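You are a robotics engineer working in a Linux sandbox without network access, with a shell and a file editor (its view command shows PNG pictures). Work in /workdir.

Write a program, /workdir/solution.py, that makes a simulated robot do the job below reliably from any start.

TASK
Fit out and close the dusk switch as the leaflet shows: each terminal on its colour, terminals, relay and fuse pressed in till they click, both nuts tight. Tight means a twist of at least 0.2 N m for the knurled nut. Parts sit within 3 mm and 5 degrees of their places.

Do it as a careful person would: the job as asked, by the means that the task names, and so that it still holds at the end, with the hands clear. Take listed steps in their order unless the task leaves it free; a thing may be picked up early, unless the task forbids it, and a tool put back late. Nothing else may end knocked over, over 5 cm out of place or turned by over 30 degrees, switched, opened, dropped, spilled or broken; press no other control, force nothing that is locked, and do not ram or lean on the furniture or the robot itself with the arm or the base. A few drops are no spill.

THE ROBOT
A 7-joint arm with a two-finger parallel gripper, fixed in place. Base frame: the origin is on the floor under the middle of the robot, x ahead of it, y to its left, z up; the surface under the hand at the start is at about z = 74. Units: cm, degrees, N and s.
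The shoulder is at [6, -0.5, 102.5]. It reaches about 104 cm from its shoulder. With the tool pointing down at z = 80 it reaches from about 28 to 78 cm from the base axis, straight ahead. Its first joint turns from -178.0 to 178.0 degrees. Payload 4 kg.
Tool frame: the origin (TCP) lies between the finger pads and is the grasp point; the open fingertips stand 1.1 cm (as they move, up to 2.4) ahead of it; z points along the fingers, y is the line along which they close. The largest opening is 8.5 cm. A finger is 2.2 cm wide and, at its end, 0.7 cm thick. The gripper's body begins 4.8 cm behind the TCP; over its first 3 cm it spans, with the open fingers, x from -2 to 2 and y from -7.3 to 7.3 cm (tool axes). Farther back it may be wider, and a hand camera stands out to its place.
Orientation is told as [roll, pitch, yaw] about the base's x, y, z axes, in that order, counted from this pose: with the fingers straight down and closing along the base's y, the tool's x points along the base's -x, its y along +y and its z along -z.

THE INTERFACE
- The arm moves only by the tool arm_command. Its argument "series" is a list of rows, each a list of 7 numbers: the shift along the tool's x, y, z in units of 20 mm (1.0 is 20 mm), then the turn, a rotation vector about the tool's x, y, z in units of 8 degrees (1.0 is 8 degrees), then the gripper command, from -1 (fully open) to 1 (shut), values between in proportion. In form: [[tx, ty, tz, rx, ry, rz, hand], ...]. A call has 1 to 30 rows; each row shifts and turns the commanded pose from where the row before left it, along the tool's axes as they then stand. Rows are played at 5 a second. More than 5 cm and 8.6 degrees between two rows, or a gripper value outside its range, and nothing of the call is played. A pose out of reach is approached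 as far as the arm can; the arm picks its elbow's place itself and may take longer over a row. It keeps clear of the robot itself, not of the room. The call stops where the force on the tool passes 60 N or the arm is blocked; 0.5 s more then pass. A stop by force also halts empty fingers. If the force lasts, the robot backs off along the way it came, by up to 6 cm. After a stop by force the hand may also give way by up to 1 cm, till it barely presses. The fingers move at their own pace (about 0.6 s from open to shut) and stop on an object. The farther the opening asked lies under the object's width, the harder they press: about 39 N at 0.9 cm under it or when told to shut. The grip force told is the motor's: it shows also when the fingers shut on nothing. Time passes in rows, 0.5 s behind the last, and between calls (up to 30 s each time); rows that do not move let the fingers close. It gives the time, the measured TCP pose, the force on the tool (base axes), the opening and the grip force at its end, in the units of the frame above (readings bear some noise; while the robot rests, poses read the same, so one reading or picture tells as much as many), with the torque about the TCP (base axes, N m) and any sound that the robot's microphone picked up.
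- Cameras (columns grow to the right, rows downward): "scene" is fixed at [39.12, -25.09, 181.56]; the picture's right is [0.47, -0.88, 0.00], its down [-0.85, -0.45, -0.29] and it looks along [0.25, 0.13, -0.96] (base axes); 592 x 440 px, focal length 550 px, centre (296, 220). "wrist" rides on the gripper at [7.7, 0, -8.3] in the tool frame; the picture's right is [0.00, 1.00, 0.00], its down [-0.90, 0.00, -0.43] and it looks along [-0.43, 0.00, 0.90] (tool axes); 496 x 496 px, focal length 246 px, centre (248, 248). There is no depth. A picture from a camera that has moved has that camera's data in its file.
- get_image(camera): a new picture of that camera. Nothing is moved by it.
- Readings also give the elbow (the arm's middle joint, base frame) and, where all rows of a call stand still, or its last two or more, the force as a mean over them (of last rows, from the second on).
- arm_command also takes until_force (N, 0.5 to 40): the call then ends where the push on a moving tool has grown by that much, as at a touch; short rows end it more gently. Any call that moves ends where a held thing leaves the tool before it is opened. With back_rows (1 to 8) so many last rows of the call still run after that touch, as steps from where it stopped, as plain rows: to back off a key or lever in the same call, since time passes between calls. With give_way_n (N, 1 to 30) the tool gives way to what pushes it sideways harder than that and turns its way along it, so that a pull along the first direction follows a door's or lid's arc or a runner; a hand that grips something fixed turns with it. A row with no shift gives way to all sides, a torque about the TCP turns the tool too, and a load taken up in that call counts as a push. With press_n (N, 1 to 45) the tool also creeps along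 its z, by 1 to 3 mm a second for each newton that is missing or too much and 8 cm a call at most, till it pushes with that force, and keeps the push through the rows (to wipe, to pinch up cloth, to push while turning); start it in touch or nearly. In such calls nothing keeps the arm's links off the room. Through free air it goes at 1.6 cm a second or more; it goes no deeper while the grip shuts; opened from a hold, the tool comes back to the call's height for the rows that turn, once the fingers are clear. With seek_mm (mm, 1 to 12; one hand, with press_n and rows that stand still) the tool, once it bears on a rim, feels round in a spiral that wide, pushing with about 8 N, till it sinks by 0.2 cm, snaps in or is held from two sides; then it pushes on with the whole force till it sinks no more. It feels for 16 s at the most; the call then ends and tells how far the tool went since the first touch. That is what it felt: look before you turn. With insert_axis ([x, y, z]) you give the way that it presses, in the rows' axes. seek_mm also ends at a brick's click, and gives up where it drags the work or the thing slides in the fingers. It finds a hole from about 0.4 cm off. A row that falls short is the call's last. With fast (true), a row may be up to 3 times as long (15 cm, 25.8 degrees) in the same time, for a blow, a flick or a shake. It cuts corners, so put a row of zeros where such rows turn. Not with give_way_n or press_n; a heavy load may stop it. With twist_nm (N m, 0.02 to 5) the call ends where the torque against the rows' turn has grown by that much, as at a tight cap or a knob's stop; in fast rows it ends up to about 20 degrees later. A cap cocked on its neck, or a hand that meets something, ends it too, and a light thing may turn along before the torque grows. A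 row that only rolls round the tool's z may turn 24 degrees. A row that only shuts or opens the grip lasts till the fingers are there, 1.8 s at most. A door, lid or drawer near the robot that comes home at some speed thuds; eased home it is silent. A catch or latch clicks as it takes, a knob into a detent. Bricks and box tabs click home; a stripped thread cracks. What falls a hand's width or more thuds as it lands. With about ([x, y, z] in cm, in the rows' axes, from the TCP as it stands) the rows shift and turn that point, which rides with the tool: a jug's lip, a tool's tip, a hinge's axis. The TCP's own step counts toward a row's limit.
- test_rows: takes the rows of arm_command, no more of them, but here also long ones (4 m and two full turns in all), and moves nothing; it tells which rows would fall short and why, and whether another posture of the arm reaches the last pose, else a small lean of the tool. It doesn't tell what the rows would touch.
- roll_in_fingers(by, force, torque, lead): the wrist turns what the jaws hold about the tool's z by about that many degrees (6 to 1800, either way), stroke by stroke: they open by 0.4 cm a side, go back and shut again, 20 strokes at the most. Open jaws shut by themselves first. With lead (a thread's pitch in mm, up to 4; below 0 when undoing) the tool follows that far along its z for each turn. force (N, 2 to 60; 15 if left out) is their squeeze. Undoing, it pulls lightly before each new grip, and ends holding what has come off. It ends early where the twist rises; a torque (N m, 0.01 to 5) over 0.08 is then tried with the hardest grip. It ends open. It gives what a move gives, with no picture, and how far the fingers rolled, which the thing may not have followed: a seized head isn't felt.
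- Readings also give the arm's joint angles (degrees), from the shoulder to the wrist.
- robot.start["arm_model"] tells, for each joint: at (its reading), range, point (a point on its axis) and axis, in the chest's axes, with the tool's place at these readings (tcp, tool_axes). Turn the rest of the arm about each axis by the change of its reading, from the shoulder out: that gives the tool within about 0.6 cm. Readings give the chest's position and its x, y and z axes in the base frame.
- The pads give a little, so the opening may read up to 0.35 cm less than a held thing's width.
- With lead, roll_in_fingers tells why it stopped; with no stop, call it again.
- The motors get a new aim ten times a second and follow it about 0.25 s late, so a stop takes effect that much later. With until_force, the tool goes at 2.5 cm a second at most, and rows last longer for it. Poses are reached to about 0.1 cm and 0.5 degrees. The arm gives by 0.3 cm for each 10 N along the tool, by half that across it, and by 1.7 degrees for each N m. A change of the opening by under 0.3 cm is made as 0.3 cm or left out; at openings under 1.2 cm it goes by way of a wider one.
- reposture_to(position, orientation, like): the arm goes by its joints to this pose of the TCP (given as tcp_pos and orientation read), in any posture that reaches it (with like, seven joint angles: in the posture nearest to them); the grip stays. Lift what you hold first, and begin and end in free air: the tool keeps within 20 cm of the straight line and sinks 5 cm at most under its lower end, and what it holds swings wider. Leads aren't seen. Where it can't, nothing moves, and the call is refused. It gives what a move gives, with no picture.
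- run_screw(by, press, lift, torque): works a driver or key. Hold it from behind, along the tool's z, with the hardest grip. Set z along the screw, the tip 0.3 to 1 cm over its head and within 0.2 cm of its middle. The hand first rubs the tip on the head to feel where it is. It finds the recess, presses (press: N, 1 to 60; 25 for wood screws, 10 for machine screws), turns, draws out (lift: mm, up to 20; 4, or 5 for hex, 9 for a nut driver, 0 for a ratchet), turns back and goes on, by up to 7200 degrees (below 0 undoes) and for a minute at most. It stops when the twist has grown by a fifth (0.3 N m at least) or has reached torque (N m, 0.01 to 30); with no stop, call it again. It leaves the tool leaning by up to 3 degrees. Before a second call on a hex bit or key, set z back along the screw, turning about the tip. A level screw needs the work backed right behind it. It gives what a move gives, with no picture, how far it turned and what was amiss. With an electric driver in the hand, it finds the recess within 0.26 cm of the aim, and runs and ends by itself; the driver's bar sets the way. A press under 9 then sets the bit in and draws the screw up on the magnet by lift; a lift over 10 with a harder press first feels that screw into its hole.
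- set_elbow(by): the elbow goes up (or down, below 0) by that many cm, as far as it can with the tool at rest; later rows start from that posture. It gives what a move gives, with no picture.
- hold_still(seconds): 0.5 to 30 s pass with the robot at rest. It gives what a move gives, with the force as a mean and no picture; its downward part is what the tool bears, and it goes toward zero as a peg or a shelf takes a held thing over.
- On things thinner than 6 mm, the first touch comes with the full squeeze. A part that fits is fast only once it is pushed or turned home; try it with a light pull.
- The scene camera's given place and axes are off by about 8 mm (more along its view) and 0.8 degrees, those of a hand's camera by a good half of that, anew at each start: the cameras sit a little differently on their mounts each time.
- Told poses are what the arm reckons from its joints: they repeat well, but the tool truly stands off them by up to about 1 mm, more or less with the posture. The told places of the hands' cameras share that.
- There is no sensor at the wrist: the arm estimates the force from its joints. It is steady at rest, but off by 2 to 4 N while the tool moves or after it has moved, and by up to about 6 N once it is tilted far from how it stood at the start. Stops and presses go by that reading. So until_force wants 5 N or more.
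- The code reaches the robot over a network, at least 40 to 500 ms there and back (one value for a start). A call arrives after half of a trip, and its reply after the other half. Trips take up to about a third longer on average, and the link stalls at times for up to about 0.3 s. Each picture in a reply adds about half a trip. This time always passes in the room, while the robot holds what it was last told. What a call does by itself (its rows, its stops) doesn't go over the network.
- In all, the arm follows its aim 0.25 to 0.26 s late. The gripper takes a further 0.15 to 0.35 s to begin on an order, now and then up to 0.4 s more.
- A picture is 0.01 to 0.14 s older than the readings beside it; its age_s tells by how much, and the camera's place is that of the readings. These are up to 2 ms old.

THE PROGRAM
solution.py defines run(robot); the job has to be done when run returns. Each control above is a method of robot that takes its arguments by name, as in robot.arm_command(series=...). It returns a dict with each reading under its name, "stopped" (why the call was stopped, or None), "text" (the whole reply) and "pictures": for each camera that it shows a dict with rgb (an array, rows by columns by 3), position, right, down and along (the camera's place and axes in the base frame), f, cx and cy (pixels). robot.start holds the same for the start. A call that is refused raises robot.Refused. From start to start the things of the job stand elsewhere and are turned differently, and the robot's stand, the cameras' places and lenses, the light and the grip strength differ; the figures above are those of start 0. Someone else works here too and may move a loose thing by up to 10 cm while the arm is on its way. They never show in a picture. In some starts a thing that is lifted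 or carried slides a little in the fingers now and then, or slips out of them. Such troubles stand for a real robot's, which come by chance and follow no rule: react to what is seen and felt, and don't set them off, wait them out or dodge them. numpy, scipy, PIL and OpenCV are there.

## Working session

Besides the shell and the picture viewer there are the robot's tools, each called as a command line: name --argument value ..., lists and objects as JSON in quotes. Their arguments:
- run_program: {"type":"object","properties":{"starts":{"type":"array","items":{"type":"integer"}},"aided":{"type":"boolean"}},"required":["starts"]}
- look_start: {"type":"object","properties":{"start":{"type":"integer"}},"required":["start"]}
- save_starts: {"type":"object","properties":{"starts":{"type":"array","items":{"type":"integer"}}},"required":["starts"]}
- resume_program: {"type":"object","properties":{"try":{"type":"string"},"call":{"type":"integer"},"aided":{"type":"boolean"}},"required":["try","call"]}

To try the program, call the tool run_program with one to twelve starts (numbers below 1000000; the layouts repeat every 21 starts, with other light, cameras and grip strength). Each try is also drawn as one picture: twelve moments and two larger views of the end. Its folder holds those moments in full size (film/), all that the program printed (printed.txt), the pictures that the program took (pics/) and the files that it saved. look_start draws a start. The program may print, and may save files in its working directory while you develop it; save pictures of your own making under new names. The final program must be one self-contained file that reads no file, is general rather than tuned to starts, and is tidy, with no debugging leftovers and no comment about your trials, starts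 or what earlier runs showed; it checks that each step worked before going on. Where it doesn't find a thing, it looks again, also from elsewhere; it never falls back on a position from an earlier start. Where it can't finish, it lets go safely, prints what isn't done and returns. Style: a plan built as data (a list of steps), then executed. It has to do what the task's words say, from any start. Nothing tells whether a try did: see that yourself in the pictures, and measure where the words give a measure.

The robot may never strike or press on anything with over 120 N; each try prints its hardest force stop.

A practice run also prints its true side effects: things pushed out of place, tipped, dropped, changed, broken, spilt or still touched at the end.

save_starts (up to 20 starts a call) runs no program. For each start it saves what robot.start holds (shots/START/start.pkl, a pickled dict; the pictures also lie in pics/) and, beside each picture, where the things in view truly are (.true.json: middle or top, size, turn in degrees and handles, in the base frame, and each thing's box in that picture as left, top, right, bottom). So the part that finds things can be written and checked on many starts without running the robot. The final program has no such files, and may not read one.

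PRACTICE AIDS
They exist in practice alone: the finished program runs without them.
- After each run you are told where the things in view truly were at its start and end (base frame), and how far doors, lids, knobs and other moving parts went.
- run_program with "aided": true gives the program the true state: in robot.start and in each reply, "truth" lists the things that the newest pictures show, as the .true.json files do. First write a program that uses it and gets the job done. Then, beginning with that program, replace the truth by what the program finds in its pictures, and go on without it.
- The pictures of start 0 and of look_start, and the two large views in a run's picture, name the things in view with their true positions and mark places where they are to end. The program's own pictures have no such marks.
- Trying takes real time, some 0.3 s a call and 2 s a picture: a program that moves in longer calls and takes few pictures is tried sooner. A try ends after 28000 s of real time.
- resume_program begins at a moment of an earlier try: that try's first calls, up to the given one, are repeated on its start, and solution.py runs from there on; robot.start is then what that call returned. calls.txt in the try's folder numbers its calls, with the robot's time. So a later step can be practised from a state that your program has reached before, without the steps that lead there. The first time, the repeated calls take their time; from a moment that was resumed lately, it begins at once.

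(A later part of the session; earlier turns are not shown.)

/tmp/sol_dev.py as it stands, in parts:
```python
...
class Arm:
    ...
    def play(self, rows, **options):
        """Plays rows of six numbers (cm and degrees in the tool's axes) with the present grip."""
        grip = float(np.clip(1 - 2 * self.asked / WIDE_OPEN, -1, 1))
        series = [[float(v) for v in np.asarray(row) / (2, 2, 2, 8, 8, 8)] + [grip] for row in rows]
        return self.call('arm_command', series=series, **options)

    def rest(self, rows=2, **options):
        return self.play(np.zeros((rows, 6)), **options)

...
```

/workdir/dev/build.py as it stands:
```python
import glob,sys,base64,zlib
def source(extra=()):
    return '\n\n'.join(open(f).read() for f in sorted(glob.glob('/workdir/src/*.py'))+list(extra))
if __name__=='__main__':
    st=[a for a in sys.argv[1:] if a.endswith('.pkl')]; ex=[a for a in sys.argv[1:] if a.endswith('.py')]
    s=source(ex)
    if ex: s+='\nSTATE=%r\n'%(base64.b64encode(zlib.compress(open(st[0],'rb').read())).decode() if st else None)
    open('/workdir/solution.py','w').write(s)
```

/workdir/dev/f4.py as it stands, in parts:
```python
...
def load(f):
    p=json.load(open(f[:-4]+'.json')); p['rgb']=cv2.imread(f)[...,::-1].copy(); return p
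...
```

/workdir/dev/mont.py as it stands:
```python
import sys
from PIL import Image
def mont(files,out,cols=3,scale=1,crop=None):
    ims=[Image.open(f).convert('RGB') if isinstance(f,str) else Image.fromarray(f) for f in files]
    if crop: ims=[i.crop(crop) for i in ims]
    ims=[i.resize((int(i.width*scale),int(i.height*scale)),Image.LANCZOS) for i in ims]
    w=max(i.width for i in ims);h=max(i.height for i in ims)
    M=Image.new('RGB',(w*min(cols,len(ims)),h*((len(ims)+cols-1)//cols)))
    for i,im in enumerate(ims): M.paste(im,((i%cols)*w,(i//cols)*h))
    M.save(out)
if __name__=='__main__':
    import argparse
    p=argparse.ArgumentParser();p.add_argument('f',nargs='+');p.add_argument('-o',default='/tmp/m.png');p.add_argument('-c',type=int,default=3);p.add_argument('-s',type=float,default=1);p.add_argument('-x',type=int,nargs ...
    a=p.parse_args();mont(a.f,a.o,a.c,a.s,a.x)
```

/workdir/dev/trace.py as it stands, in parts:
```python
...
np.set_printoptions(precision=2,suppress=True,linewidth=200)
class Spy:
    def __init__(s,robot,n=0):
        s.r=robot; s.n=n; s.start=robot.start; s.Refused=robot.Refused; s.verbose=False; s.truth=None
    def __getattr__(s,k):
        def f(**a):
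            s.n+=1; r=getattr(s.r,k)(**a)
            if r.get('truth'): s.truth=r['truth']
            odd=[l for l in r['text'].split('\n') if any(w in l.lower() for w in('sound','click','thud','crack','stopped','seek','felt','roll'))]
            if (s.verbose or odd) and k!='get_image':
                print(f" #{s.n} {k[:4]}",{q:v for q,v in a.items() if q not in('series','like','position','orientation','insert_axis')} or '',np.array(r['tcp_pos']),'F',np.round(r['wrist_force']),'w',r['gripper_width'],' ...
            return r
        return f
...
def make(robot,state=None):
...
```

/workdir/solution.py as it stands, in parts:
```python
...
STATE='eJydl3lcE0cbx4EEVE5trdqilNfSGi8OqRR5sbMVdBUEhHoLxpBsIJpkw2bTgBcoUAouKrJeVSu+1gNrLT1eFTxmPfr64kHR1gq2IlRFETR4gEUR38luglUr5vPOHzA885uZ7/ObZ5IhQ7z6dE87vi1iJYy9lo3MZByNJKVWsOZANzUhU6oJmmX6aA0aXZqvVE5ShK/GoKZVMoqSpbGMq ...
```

resume_program --try "007_start0" --call 131 --aided true

```text
start 0: the program ran to its end; ended at 587 s after 171 calls; force stops 0; side effects: none; picture: runs/009_start0/film.png
truly, at the start (base frame, cm): dusk switch case middle [59.5, -12.5, 78.0], turned -118.0 degrees; slide-in grommet middle [62.0, -26.2, 75.2], turned -175.0 degrees; slide-in grommet middle [72.8, -29.3, 75.9], turned -15.0 degrees; sensor lid middle [72.8, -45.7, 77.6], turned 102.0 degrees; rail terminal middle [63.9, 22.9, 75.2], turned 89.0 degrees; rail terminal middle [73.4, 11.9, 75.5], turned -27.0 degrees; rail terminal middle [72.1, 7.4, 75.5], turned 88.0 degrees; plug-in relay middle [64.3, 17.7, 76.0], turned 46.0 degrees; plug-in fuse middle [58.7, 12.3, 76.5], turned -91.0 degrees; knurled nut middle [49.1, -28.7, 75.1], turned -100.0 degrees; knurled nut middle [58.5, -33.9, 75.6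], turned 85.0 degrees
truly, at the end (base frame, cm): dusk switch case middle [59.5, -12.5, 78.0], turned -118.0 degrees; slide-in grommet middle [62.0, -26.2, 75.2], turned -175.0 degrees; slide-in grommet middle [72.8, -29.3, 75.9], turned -15.0 degrees; sensor lid middle [72.8, -45.7, 77.6], turned 102.0 degrees; rail terminal middle [63.8, 24.5, 74.6], turned 179.0 degrees; rail terminal middle [72.6, 12.3, 75.5], turned -33.0 degrees; rail terminal middle [59.7, -12.1, 77.1], turned -118.0 degrees; plug-in relay middle [64.1, 18.5, 76.0], turned 44.0 degrees; plug-in fuse middle [56.1, -14.1, 77.4], turned -118.0 degrees; knurled nut middle [49.1, -28.7, 75.1], turned -100.0 degrees; knurled nut middle [58.5, -33.9, 75.6], turned 85.0 degrees; closing board middle [64.0, -39.0, 74.4], turned -90.0 degrees; electrics board middle [62.4, 11.2, 75.0], turned -89.0 degrees; dusk switch leaflet middle [91.1, -12.1, 87.3], turned -90.0 degrees
, 'tcp_pos', 'orientation', 'wrist_force', 'mean force', 'moment', 'gripper_width', 'finger_force', 'joint angles', 'elbow', "joints allow a turn about the tool's z of", 'chest position', 'chest axes', 'truth', 'pictures']
 #233 arm_  [ 59.62 -12.11  79.55] F [-14.   4.  40.] w 1.2 
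 #234 arm_  [ 59.61 -12.12  79.55] F [-13.   5.  35.] w 1.2 
 #235 arm_  [ 59.61 -12.11  79.55] F [ 1.  2. -1.] w 2.39 
 #236 arm_  [ 59.71 -12.1   83.06] F [-2.  1. -1.] w 2.39 
[-0.4  -0.01  3.14] 1.2173826736697613
== yellow terminal #243 clock 483 cpu 4
plan fuse at[58.6 12.3 77.1] lean0 w0.8/2.0/2.0 tilt 0>0 goal[ 56.05 -14.05  77.92] lean0 FINAL 1s
#264 sight fuse d[-0.1  -0.04  0.17] ry-1.4 e0.73 true[0.09 0.06 0.16] tilt1/2 host d[ 0.02 -0.02 -0.  ] -0.1
#270 sight fuse d[-0.03  0.03  0.01] ry0.1 e0.73 true[0.11 0.08 0.13] tilt1/0 host d[ 0.03 -0.01  0.01] -0.0
 #275 arm_ {'until_force': 8} [ 56.2  -14.09  81.43] F [1. 1. 0.] w 0.88 stopped in row 9: the force on the tool changed by as much as was asked; the commanded pose now lies on the row's line, as far along as the tool got
 #276 arm_ {'press_n': 12, 'seek_mm': 3} [ 56.05 -14.1   80.83] F [-0.  3. -0.] w 0.88 stopped in row 2: it sank and bears again, or is held from two sides; the commanded pose is now the measured one
seat [ 56.14 -14.05  80.61]
== lowered #276 clock 538 cpu 5
 #277 arm_ {'press_n': 10} [ 56.06 -14.11  80.8 ] F [-3.  3. 10.] w 0.88 
 #278 arm_ {'press_n': 20} [ 56.06 -14.12  80.43] F [-6.  5. 20.] w 0.88 
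 #279 arm_ {'press_n': 30} [ 56.06 -14.11  80.43] F [-9.  6. 31.] w 0.88 
 #280 arm_ {'press_n': 40} [ 56.06 -14.11  80.42] F [-13.   7.  41.] w 0.88 

gripper_width: 0.88
finger_force: 38.2
joint angles: [-17.3, 43.5, -1.6, 90.2, 0.4, 45.5, 78.2]
elbow: [33.5, -9.11, 133.01]
joints allow a turn about the tool's z of: [300.0, -140.0]
chest position: [-0.09, 0.02, 102.47]
chest axes: [[1.0, 0.0, 0.0011], [0.0, 1.0, -0.0003], [-0.0011, 0.0003, 1.0]] ['stopped', 'text', 'clock', 'tcp_pos', 'orientation', 'wrist_force', 'mean force', 'moment', 'gripper_width', 'finger_force', 'joint angles', 'elbow', "joints allow a turn about the tool's z of", 'chest position', 'chest axes', 'truth', 'pictures']
 #281 arm_  [ 56.06 -14.11  80.42] F [-13.   7.  41.] w 0.88 
 #282 arm_  [ 56.06 -14.11  80.42] F [-11.   6.  34.] w 0.88 
 #283 arm_  [ 56.05 -14.11  80.42] F [1. 2. 0.] w 2.09 
 #284 arm_  [ 56.06 -14.09  83.99] F [ 0.  3. -3.] w 2.09 
[ 2.96 -2.2   3.91] 0.7430474213679806
== fuse #302 clock 586 cpu 16
```

```bash
cd /workdir/runs/009_start0; head -22 printed.txt | cut -c1-260; ls ov* ; python3 ../../dev/mont.py $(ls ov_*.png) -c 4 -s 0.7
```

```text
plan yellow terminal at[71.98  7.37 75.42] lean89 w3.0/4.2/4.2 tilt 2>5 goal[39.  24.  74.6] lean90  1s
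#150 sight yellow terminal d[-0.01  0.01 -0.02] ry3.2 e0.91 true[ 0.   -0.08 -0.01] tilt90/90
#156 sight yellow terminal d[0.01 0.01 0.04] ry-0.2 e0.94 true[ 0.04 -0.02 -0.03] tilt90/90
plan yellow terminal at[39.24 23.92 74.61] lean100 w2.6/3.8/3.8 tilt 35>65 goal[39.  24.  75.5] lean0  0s
#183 sight yellow terminal d[ 0.27 -0.    0.02] ry13.1 e0.83 true[-0.05  0.07 -0.1 ] tilt12/13
#186 sight yellow terminal d[ 0.03 -0.01 -0.05] ry-0.3 e0.77 true[ 0.01  0.03 -0.17] tilt1/0
 #191 arm_ {'until_force': 7} [40.24 22.11 76.7 ] F [0. 3. 2.] w 2.6 stopped in row 7: the force on the tool changed by as much as was asked; the commanded pose now lies on the row's line, as far along as the tool got
plan yellow terminal at[38.98 24.17 75.59] lean1 w1.2/2.4/2.4 tilt 1>0 goal[ 59.64 -12.07  77.18] lean0 FINAL 0s
#214 sight yellow terminal d[-0.12  0.01  0.1 ] ry0.2 e0.68 true[ 0.1  -0.11 -0.  ] tilt1/0 host d[-0.01 -0.01 -0.04] 0.0
#220 sight yellow terminal d[ 0.03 -0.02 -0.05] ry0.6 e0.72 true[ 0.04 -0.06 -0.07] tilt1/1 host d[-0.02  0.02 -0.02] -0.0
#226 sight yellow terminal d[-0.    0.01 -0.02] ry-0.3 e0.69 true[ 0.07 -0.09 -0.03] tilt1/0 host d[-0.01 -0.03  0.02] -0.0
 #228 arm_ {'until_force': 8} [ 59.69 -12.14  79.69] F [-1.  2.  1.] w 1.2 
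seat [ 59.66 -12.14  79.52]
== lowered #228 clock 454 cpu 4
 #229 arm_ {'press_n': 10} [ 59.68 -12.14  79.67] F [-4.  3. 10.] w 1.2 
 #230 arm_ {'press_n': 20} [ 59.63 -12.12  79.56] F [-7.  3. 18.] w 1.2 
 #231 arm_ {'press_n': 30} [ 59.62 -12.12  79.56] F [-12.   4.  30.] w 1.2 
 #232 arm_ {'press_n': 40} [ 59.62 -12.11  79.55] F [-14.   4.  39.] w 1.2 
4]
gripper_width: 1.2
finger_force: 35.1
joint angles: [-12.2, 47.7, 1.5, 82.7, -2.0, 49.7, -13.4]
ov_0150.png
ov_0156.png
ov_0183.png
ov_0186.png
ov_0214.png
ov_0220.png
ov_0226.png
ov_0264.png
ov_0270.png
```

View /tmp/m.png

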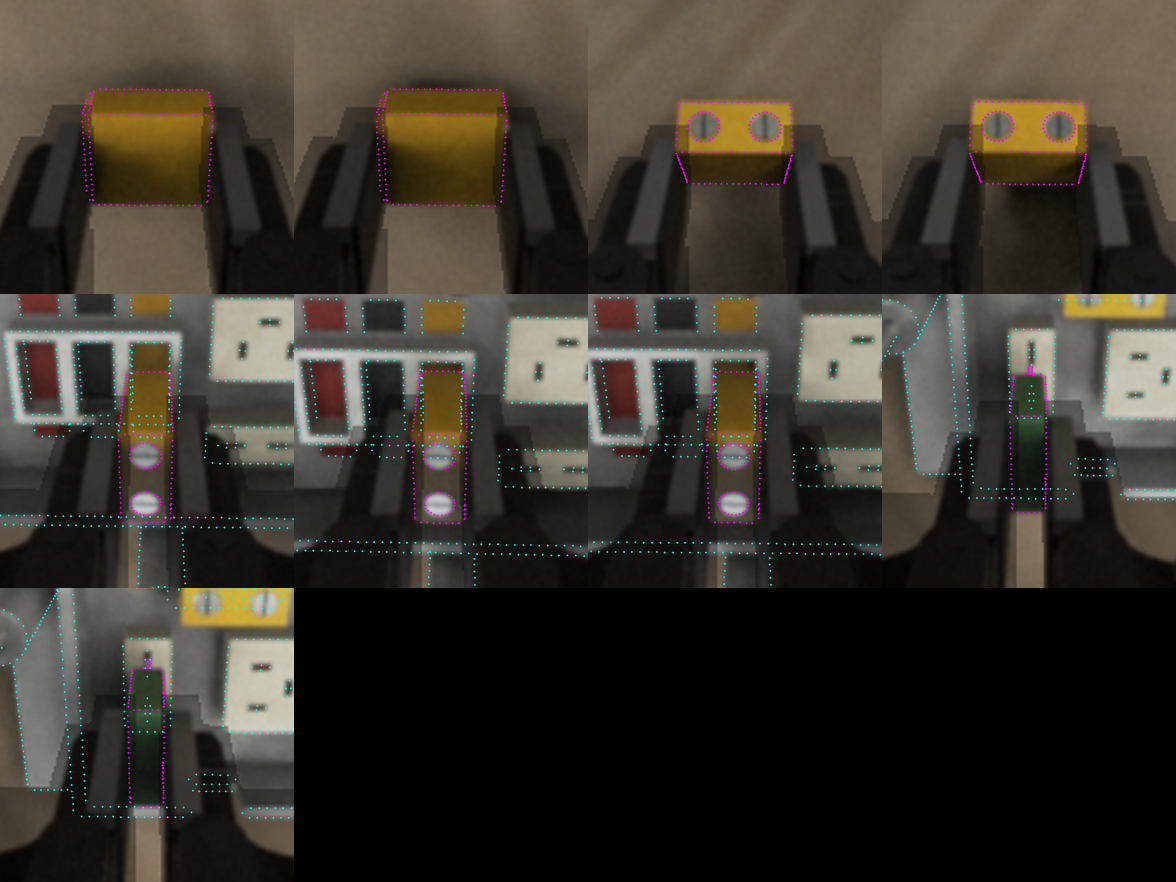

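```bash
cd /workdir && python3 - <<'E'
import pickle,glob
for f in sorted(glob.glob('runs/009_start0/sight*.pkl'))[-4:]:
    d=pickle.load(open(f,'rb')); print(f[-8:],[(x['name'][-5:],x['centre'],x['yaw']) for x in d['truth'] if 'electr' in x['name'] or 'relay' in x['name']])
s=open('dev/trace.py').read()
a=s.index("            odd=["); b=s.index("            if (s.verbose")
s=s[:a]+"""            odd=[l for l in r['text'].split('\\n') if l.strip() and l.split(':')[0] not in KNOWN]
"""+s[b:]
s=s.replace("class Spy:","""KNOWN={'clock','tcp_pos','orientation','wrist_force','mean force','moment','gripper_width','finger_force','joint angles','elbow',"joints allow a turn about the tool's z of",'chest position','chest axes'}
class Spy:""")
s=s.replace("' / '.join(odd)[:230]","' / '.join(odd).split('; the commanded')[0][:200] if len(odd)==1 else ' / '.join(o[:130] for o in odd)")
open('dev/trace.py','w').write(s)
E
cat > dev/x2.py <<'E'
def run(robot):
    job=make(robot,STATE); a=job.arm; sp=a.robot; sp.verbose=True
    for f in(10,14,18,22,30): a.rest(8,press_n=f)
    for i in range(5): a.play([[0,0,-.3,0,0,0]])
    for i in range(6): a.play([[0,0,-.1,0,0,0]])
E
python3 dev/build.py dev/trace.py dev/x2.py runs/009_start0/state_276.pkl; head -3 runs/009_start0/calls.txt;  tail -2 runs/009_start0/calls.txt
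```

```text
0220.pkl [('relay', [64.3, 17.7, 76.0], 46.0), ('board', [63.5, 11.1, 75.0], -91.0)]
0226.pkl [('relay', [64.3, 17.7, 76.0], 46.0), ('board', [63.5, 11.1, 75.0], -91.0)]
0264.pkl [('relay', [64.1, 18.5, 76.0], 44.0), ('board', [62.4, 11.2, 75.0], -89.0)]
0270.pkl [('relay', [64.1, 18.5, 76.0], 44.0), ('board', [62.4, 11.2, 75.0], -89.0)]
1 3.9 s reposture_to
2 7.6 s reposture_to
3 8.5 s arm_command
301 586.1 s arm_command
302 586.3 s get_image
```

resume_program --try "009_start0" --call 276 --aided true

```text
start 0: the program ran to its end; ended at 560 s after 16 calls; force stops 0; side effects: ds fuse is still touched; picture: runs/010_start0/film.png
truly, at the start (base frame, cm): dusk switch case middle [59.5, -12.5, 78.0], turned -118.0 degrees; slide-in grommet middle [62.0, -26.2, 75.2], turned -175.0 degrees; slide-in grommet middle [72.8, -29.3, 75.9], turned -15.0 degrees; sensor lid middle [72.8, -45.7, 77.6], turned 102.0 degrees; rail terminal middle [63.9, 22.9, 75.2], turned 89.0 degrees; rail terminal middle [73.4, 11.9, 75.5], turned -27.0 degrees; rail terminal middle [72.1, 7.4, 75.5], turned 88.0 degrees; plug-in relay middle [64.3, 17.7, 76.0], turned 46.0 degrees; plug-in fuse middle [58.7, 12.3, 76.5], turned -91.0 degrees; knurled nut middle [49.1, -28.7, 75.1], turned -100.0 degrees; knurled nut middle [58.5, -33.9, 75.6], turned 85.0 degrees
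truly, at the end (base frame, cm): dusk switch case middle [59.5, -12.5, 78.0], turned -118.0 degrees; slide-in grommet middle [62.0, -26.2, 75.2], turned -175.0 degrees; slide-in grommet middle [72.8, -29.3, 75.9], turned -15.0 degrees; sensor lid middle [72.8, -45.7, 77.6], turned 102.0 degrees; rail terminal middle [63.8, 24.5, 74.6], turned 179.0 degrees; rail terminal middle [73.7, 11.9, 75.5], turned -24.0 degrees; rail terminal middle [48.7, 23.5, 74.6], turned 23.0 degrees; plug-in relay middle [65.5, 19.2, 76.0], turned 47.0 degrees; plug-in fuse middle [56.1, -14.2, 77.4], turned -118.0 degrees; knurled nut middle [49.1, -28.7, 75.1], turned -100.0 degrees; knurled nut middle [58.5, -33.9, 75.6], turned 85.0 degrees; closing board middle [64.0, -39.0, 74.4], turned -90.0 degrees; electrics board middle [62.7, 11.2, 75.0], turned -90.0 degrees; dusk switch leaflet middle [91.1, -12.1, 87.3], turned -90.0 degrees
 #277 arm_ {'press_n': 10} [ 56.07 -14.24  80.46] F [-4.  2.  9.] w 0.88 
 #278 arm_ {'press_n': 14} [ 56.08 -14.24  80.46] F [-6.  2. 14.] w 0.88 
 #279 arm_ {'press_n': 18} [ 56.08 -14.23  80.45] F [-7.  3. 19.] w 0.88 
 #280 arm_ {'press_n': 22} [ 56.09 -14.22  80.45] F [-8.  3. 23.] w 0.88 
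 #281 arm_ {'press_n': 30} [ 56.1  -14.21  80.43] F [-11.   4.  30.] w 0.92 
 #282 arm_  [ 56.09 -14.2   80.42] F [-9.  3. 26.] w 0.92 
 #283 arm_  [ 56.09 -14.2   80.42] F [-8.  3. 21.] w 0.92 
 #284 arm_  [ 56.09 -14.2   80.42] F [-6.  3. 16.] w 0.92 
 #285 arm_  [ 56.09 -14.2   80.43] F [-4.  2. 10.] w 0.92 
 #286 arm_  [ 56.08 -14.21  80.43] F [-2.  2.  5.] w 0.92 
 #287 arm_  [ 56.08 -14.21  80.43] F [-2.  2.  3.] w 0.92 
 #288 arm_  [ 56.08 -14.22  80.43] F [-1.  2.  1.] w 0.92 
 #289 arm_  [ 56.07 -14.22  80.43] F [-0.  1. -2.] w 0.92 
 #290 arm_  [ 56.07 -14.22  80.43] F [ 0.  1. -5.] w 0.92 
 #291 arm_  [ 56.07 -14.23  80.44] F [ 0.  1. -7.] w 0.88 
 #292 arm_  [ 56.07 -14.23  80.45] F [-0.  1. -8.] w 0.88
```

```bash
cd /workdir && cat > dev/x2.py <<'E'
def run(robot):
    job=make(robot,STATE); a=job.arm; sp=a.robot; sp.verbose=False
    log=[]
    def step(d):
        r=a.play([[0,0,d,0,0,0]]); log.append('%.2f/%.0f'%(r['tcp_pos'][2]-80,r['wrist_force'][2]))
        extra=set(r)-KNOWN-{'stopped','text','truth','pictures'}
        if extra: print(extra,r['text'])
        return r['wrist_force'][2]
    for i in range(40):
        if step(.12)>52: break
    print(*log); log.clear()
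    for i in range(30):
        step(-.3 if i<5 else -.12)
    print(*log)
E
python3 dev/build.py dev/trace.py dev/x2.py runs/009_start0/state_276.pkl
```

```text
(no output)
```

resume_program --try "009_start0" --call 274 --aided true

```text
start 0: the program ran to its end; ended at 588 s after 63 calls; force stops 0; side effects: ds fuse is still touched; picture: runs/011_start0/film.png
truly, at the start (base frame, cm): dusk switch case middle [59.5, -12.5, 78.0], turned -118.0 degrees; slide-in grommet middle [62.0, -26.2, 75.2], turned -175.0 degrees; slide-in grommet middle [72.8, -29.3, 75.9], turned -15.0 degrees; sensor lid middle [72.8, -45.7, 77.6], turned 102.0 degrees; rail terminal middle [63.9, 22.9, 75.2], turned 89.0 degrees; rail terminal middle [73.4, 11.9, 75.5], turned -27.0 degrees; rail terminal middle [72.1, 7.4, 75.5], turned 88.0 degrees; plug-in relay middle [64.3, 17.7, 76.0], turned 46.0 degrees; plug-in fuse middle [58.7, 12.3, 76.5], turned -91.0 degrees; knurled nut middle [49.1, -28.7, 75.1], turned -100.0 degrees; knurled nut middle [58.5, -33.9, 75.6], turned 85.0 degrees
truly, at the end (base frame, cm): dusk switch case middle [59.5, -12.5, 78.0], turned -118.0 degrees; slide-in grommet middle [62.0, -26.2, 75.2], turned -175.0 degrees; slide-in grommet middle [72.8, -29.3, 75.9], turned -15.0 degrees; sensor lid middle [72.8, -45.7, 77.6], turned 102.0 degrees; rail terminal middle [63.8, 24.3, 74.6], turned -119.0 degrees; rail terminal middle [72.7, 12.2, 75.5], turned -27.0 degrees; rail terminal middle [39.9, 24.0, 74.6], turned -23.0 degrees; plug-in relay middle [64.5, 18.2, 76.0], turned 32.0 degrees; plug-in fuse middle [56.2, -14.1, 79.7], turned -118.0 degrees; knurled nut middle [49.1, -28.7, 75.1], turned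 -100.0 degrees; knurled nut middle [58.5, -33.9, 75.6], turned 85.0 degrees; closing board middle [64.0, -39.0, 74.4], turned -90.0 degrees; electrics board middle [62.8, 11.2, 75.0], turned -90.0 degrees; dusk switch leaflet middle [91.1, -12.1, 87.3], turned -90.0 degrees
1.90/-2 1.79/-2 1.67/-1 1.51/-1 1.45/0 1.45/2 1.45/5 1.45/8 1.45/10 1.45/12 1.45/13 1.45/15 1.45/18 1.44/20 1.44/22 1.44/24 1.44/25 1.44/29 1.44/31 1.44/32 1.44/34 1.41/36 1.41/37 1.40/40 1.38/42 1.38/44 1.37/45 1.35/47 1.34/48 1.34/49 1.31/50 1.27/50 1.24/52
1.24/47 1.23/42 1.21/40 1.21/35 1.20/30 1.20/26 1.20/23 1.21/22 1.21/19 1.21/15 1.21/13 1.21/11 1.21/10 1.21/8 1.20/5 1.18/3 1.18/2 1.13/0 1.18/-1 1.35/-2 1.44/-2 1.63/-2 1.75/-3 1.87/-3 1.96/-2 2.08/-2 2.19/-2 2.29/-2 2.41/-2 2.53/-3
```

```bash
cd /workdir && python3 - <<'E'
s=open('dev/x2.py').read()
s=s.replace("    for i in range(40):\n        if step(.12)>52","    a.play([[0,0,.15,0,0,0]]*5,until_force=6); a.rest(2,press_n=8,seek_mm=3); print(a.reading['text'][:420])\n    for i in range(40):\n        if step(.2)>45").replace("step(-.3 if i<5 else -.12)","step(-.5 if i<4 else -.2)").replace("range(30)","range(18)")
open('dev/x2.py','w').write(s)
E
python3 dev/build.py dev/trace.py dev/x2.py runs/009_start0/state_276.pkl
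```

```text
(no output)
```

resume_program --try "009_start0" --call 274 --aided true

```text
start 0: the program ran to its end; ended at 571 s after 34 calls; force stops 0; side effects: ds fuse is still touched; picture: runs/012_start0/film.png
truly, at the start (base frame, cm): dusk switch case middle [59.5, -12.5, 78.0], turned -118.0 degrees; slide-in grommet middle [62.0, -26.2, 75.2], turned -175.0 degrees; slide-in grommet middle [72.8, -29.3, 75.9], turned -15.0 degrees; sensor lid middle [72.8, -45.7, 77.6], turned 102.0 degrees; rail terminal middle [63.9, 22.9, 75.2], turned 89.0 degrees; rail terminal middle [73.4, 11.9, 75.5], turned -27.0 degrees; rail terminal middle [72.1, 7.4, 75.5], turned 88.0 degrees; plug-in relay middle [64.3, 17.7, 76.0], turned 46.0 degrees; plug-in fuse middle [58.7, 12.3, 76.5], turned -91.0 degrees; knurled nut middle [49.1, -28.7, 75.1], turned -100.0 degrees; knurled nut middle [58.5, -33.9, 75.6], turned 85.0 degrees
truly, at the end (base frame, cm): dusk switch case middle [59.4, -12.5, 78.0], turned -118.0 degrees; slide-in grommet middle [62.0, -26.2, 75.2], turned -175.0 degrees; slide-in grommet middle [72.8, -29.3, 75.9], turned -15.0 degrees; sensor lid middle [72.8, -45.7, 77.6], turned 102.0 degrees; rail terminal middle [63.8, 24.3, 74.6], turned -119.0 degrees; rail terminal middle [72.7, 12.2, 75.5], turned -27.0 degrees; rail terminal middle [39.9, 24.0, 74.6], turned -23.0 degrees; plug-in relay middle [64.5, 18.2, 76.0], turned 32.0 degrees; plug-in fuse middle [56.0, -14.2, 79.6], turned -118.0 degrees; knurled nut middle [49.1, -28.7, 75.1], turned -100.0 degrees; knurled nut middle [58.5, -33.9, 75.6], turned 85.0 degrees; closing board middle [64.0, -39.0, 74.4], turned -90.0 degrees; electrics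 board middle [62.8, 11.2, 75.0], turned -90.0 degrees; dusk switch leaflet middle [91.1, -12.1, 87.3], turned -90.0 degrees
 #278 arm_ {'press_n': 8, 'seek_mm': 3} [ 55.97 -14.24  80.54] F [-1.  2. -0.] w 0.88 the tool went since the first touch: [-0.22, -0.16, -0.88] / stopped in row 2: it sank and bears again, or is held from two sides; the commanded pose is now the measured one
clock: 541.8
tcp_pos: [55.97, -14.24, 80.54]
orientation: [1.0, 2.8, -118.1]
wrist_force: [-0.9, 2.0, -0.1]
mean force: [-0.69, 1.52, 7.16]
moment: [-0.42, -0.26, 0.21]
gripper_width: 0.88
finger_force: 38.5
joint angles: [-19.3, 42.9, -2.9, 91.3, -0.9, 44.4, 79.8]
elbow: [32.78, -10.0, 133.31]
joints allow a turn about the tool's z of: [300.0, -140.0]
the tool went since the first touch: [-0.22, -0.16, -0.88]
chest 
 #281 arm_  [ 55.98 -14.22  80.47] F [-4.  3. 10.] w 0.88 heard: snap
{'heard'} clock: 544.5
tcp_pos: [55.98, -14.22, 80.47]
orientation: [0.9, 2.8, -118.1]
wrist_force: [-3.9, 2.9, 9.9]
moment: [-0.4, -0.13, 0.21]
gripper_width: 0.88
finger_force: 39.1
joint angles: [-19.3, 43.0, -2.9, 91.2, -0.8, 44.4, 79.7]
elbow: [32.89, -10.01, 133.28]
joints allow a turn about the tool's z of: [300.0, -140.0]
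chest position: [-0.02, 0.01, 102.49]
chest axes: [[1.0, 0.0, 0.0002], [0.0, 1.0, -0.0001], [-0.0002, 0.0001, 1.0]]
heard: snap
0.54/3 0.54/7 0.47/10 0.47/13 0.47/16 0.46/20 0.46/24 0.45/27 0.47/31 0.43/33 0.42/36 0.38/40 0.38/43 0.38/47
 #304 arm_  [ 55.92 -14.16  81.23] F [-2.  3. -1.] w 0.88 heard: pop
{'heard'} clock: 565.7
tcp_pos: [55.92, -14.16, 81.23]
orientation: [0.9, 2.9, -118.2]
wrist_force: [-1.5, 3.2, -1.1]
moment: [-0.24, -0.31, 0.07]
gripper_width: 0.88
finger_force: 39.0
joint angles: [-19.6, 42.3, -3.3, 91.0, -0.7, 45.3, 79.5]
elbow: [32.41, -9.99, 133.59]
joints allow a turn about the tool's z of: [300.0, -140.0]
chest position: [0.02, 0.0, 102.47]
chest axes: [[1.0, 0.0, 0.0], [0.0, 1.0, 0.0], [0.0, 0.0, 1.0]]
heard: pop
0.38/38 0.38/29 0.38/20 0.38/11 0.38/7 0.38/4 0.38/0 0.38/-3 0.38/-7 0.42/-9 0.61/-9 1.23/-1 1.59/-1 1.75/-2 1.95/-2 2.16/-1 2.37/-2 2.60/-3
```

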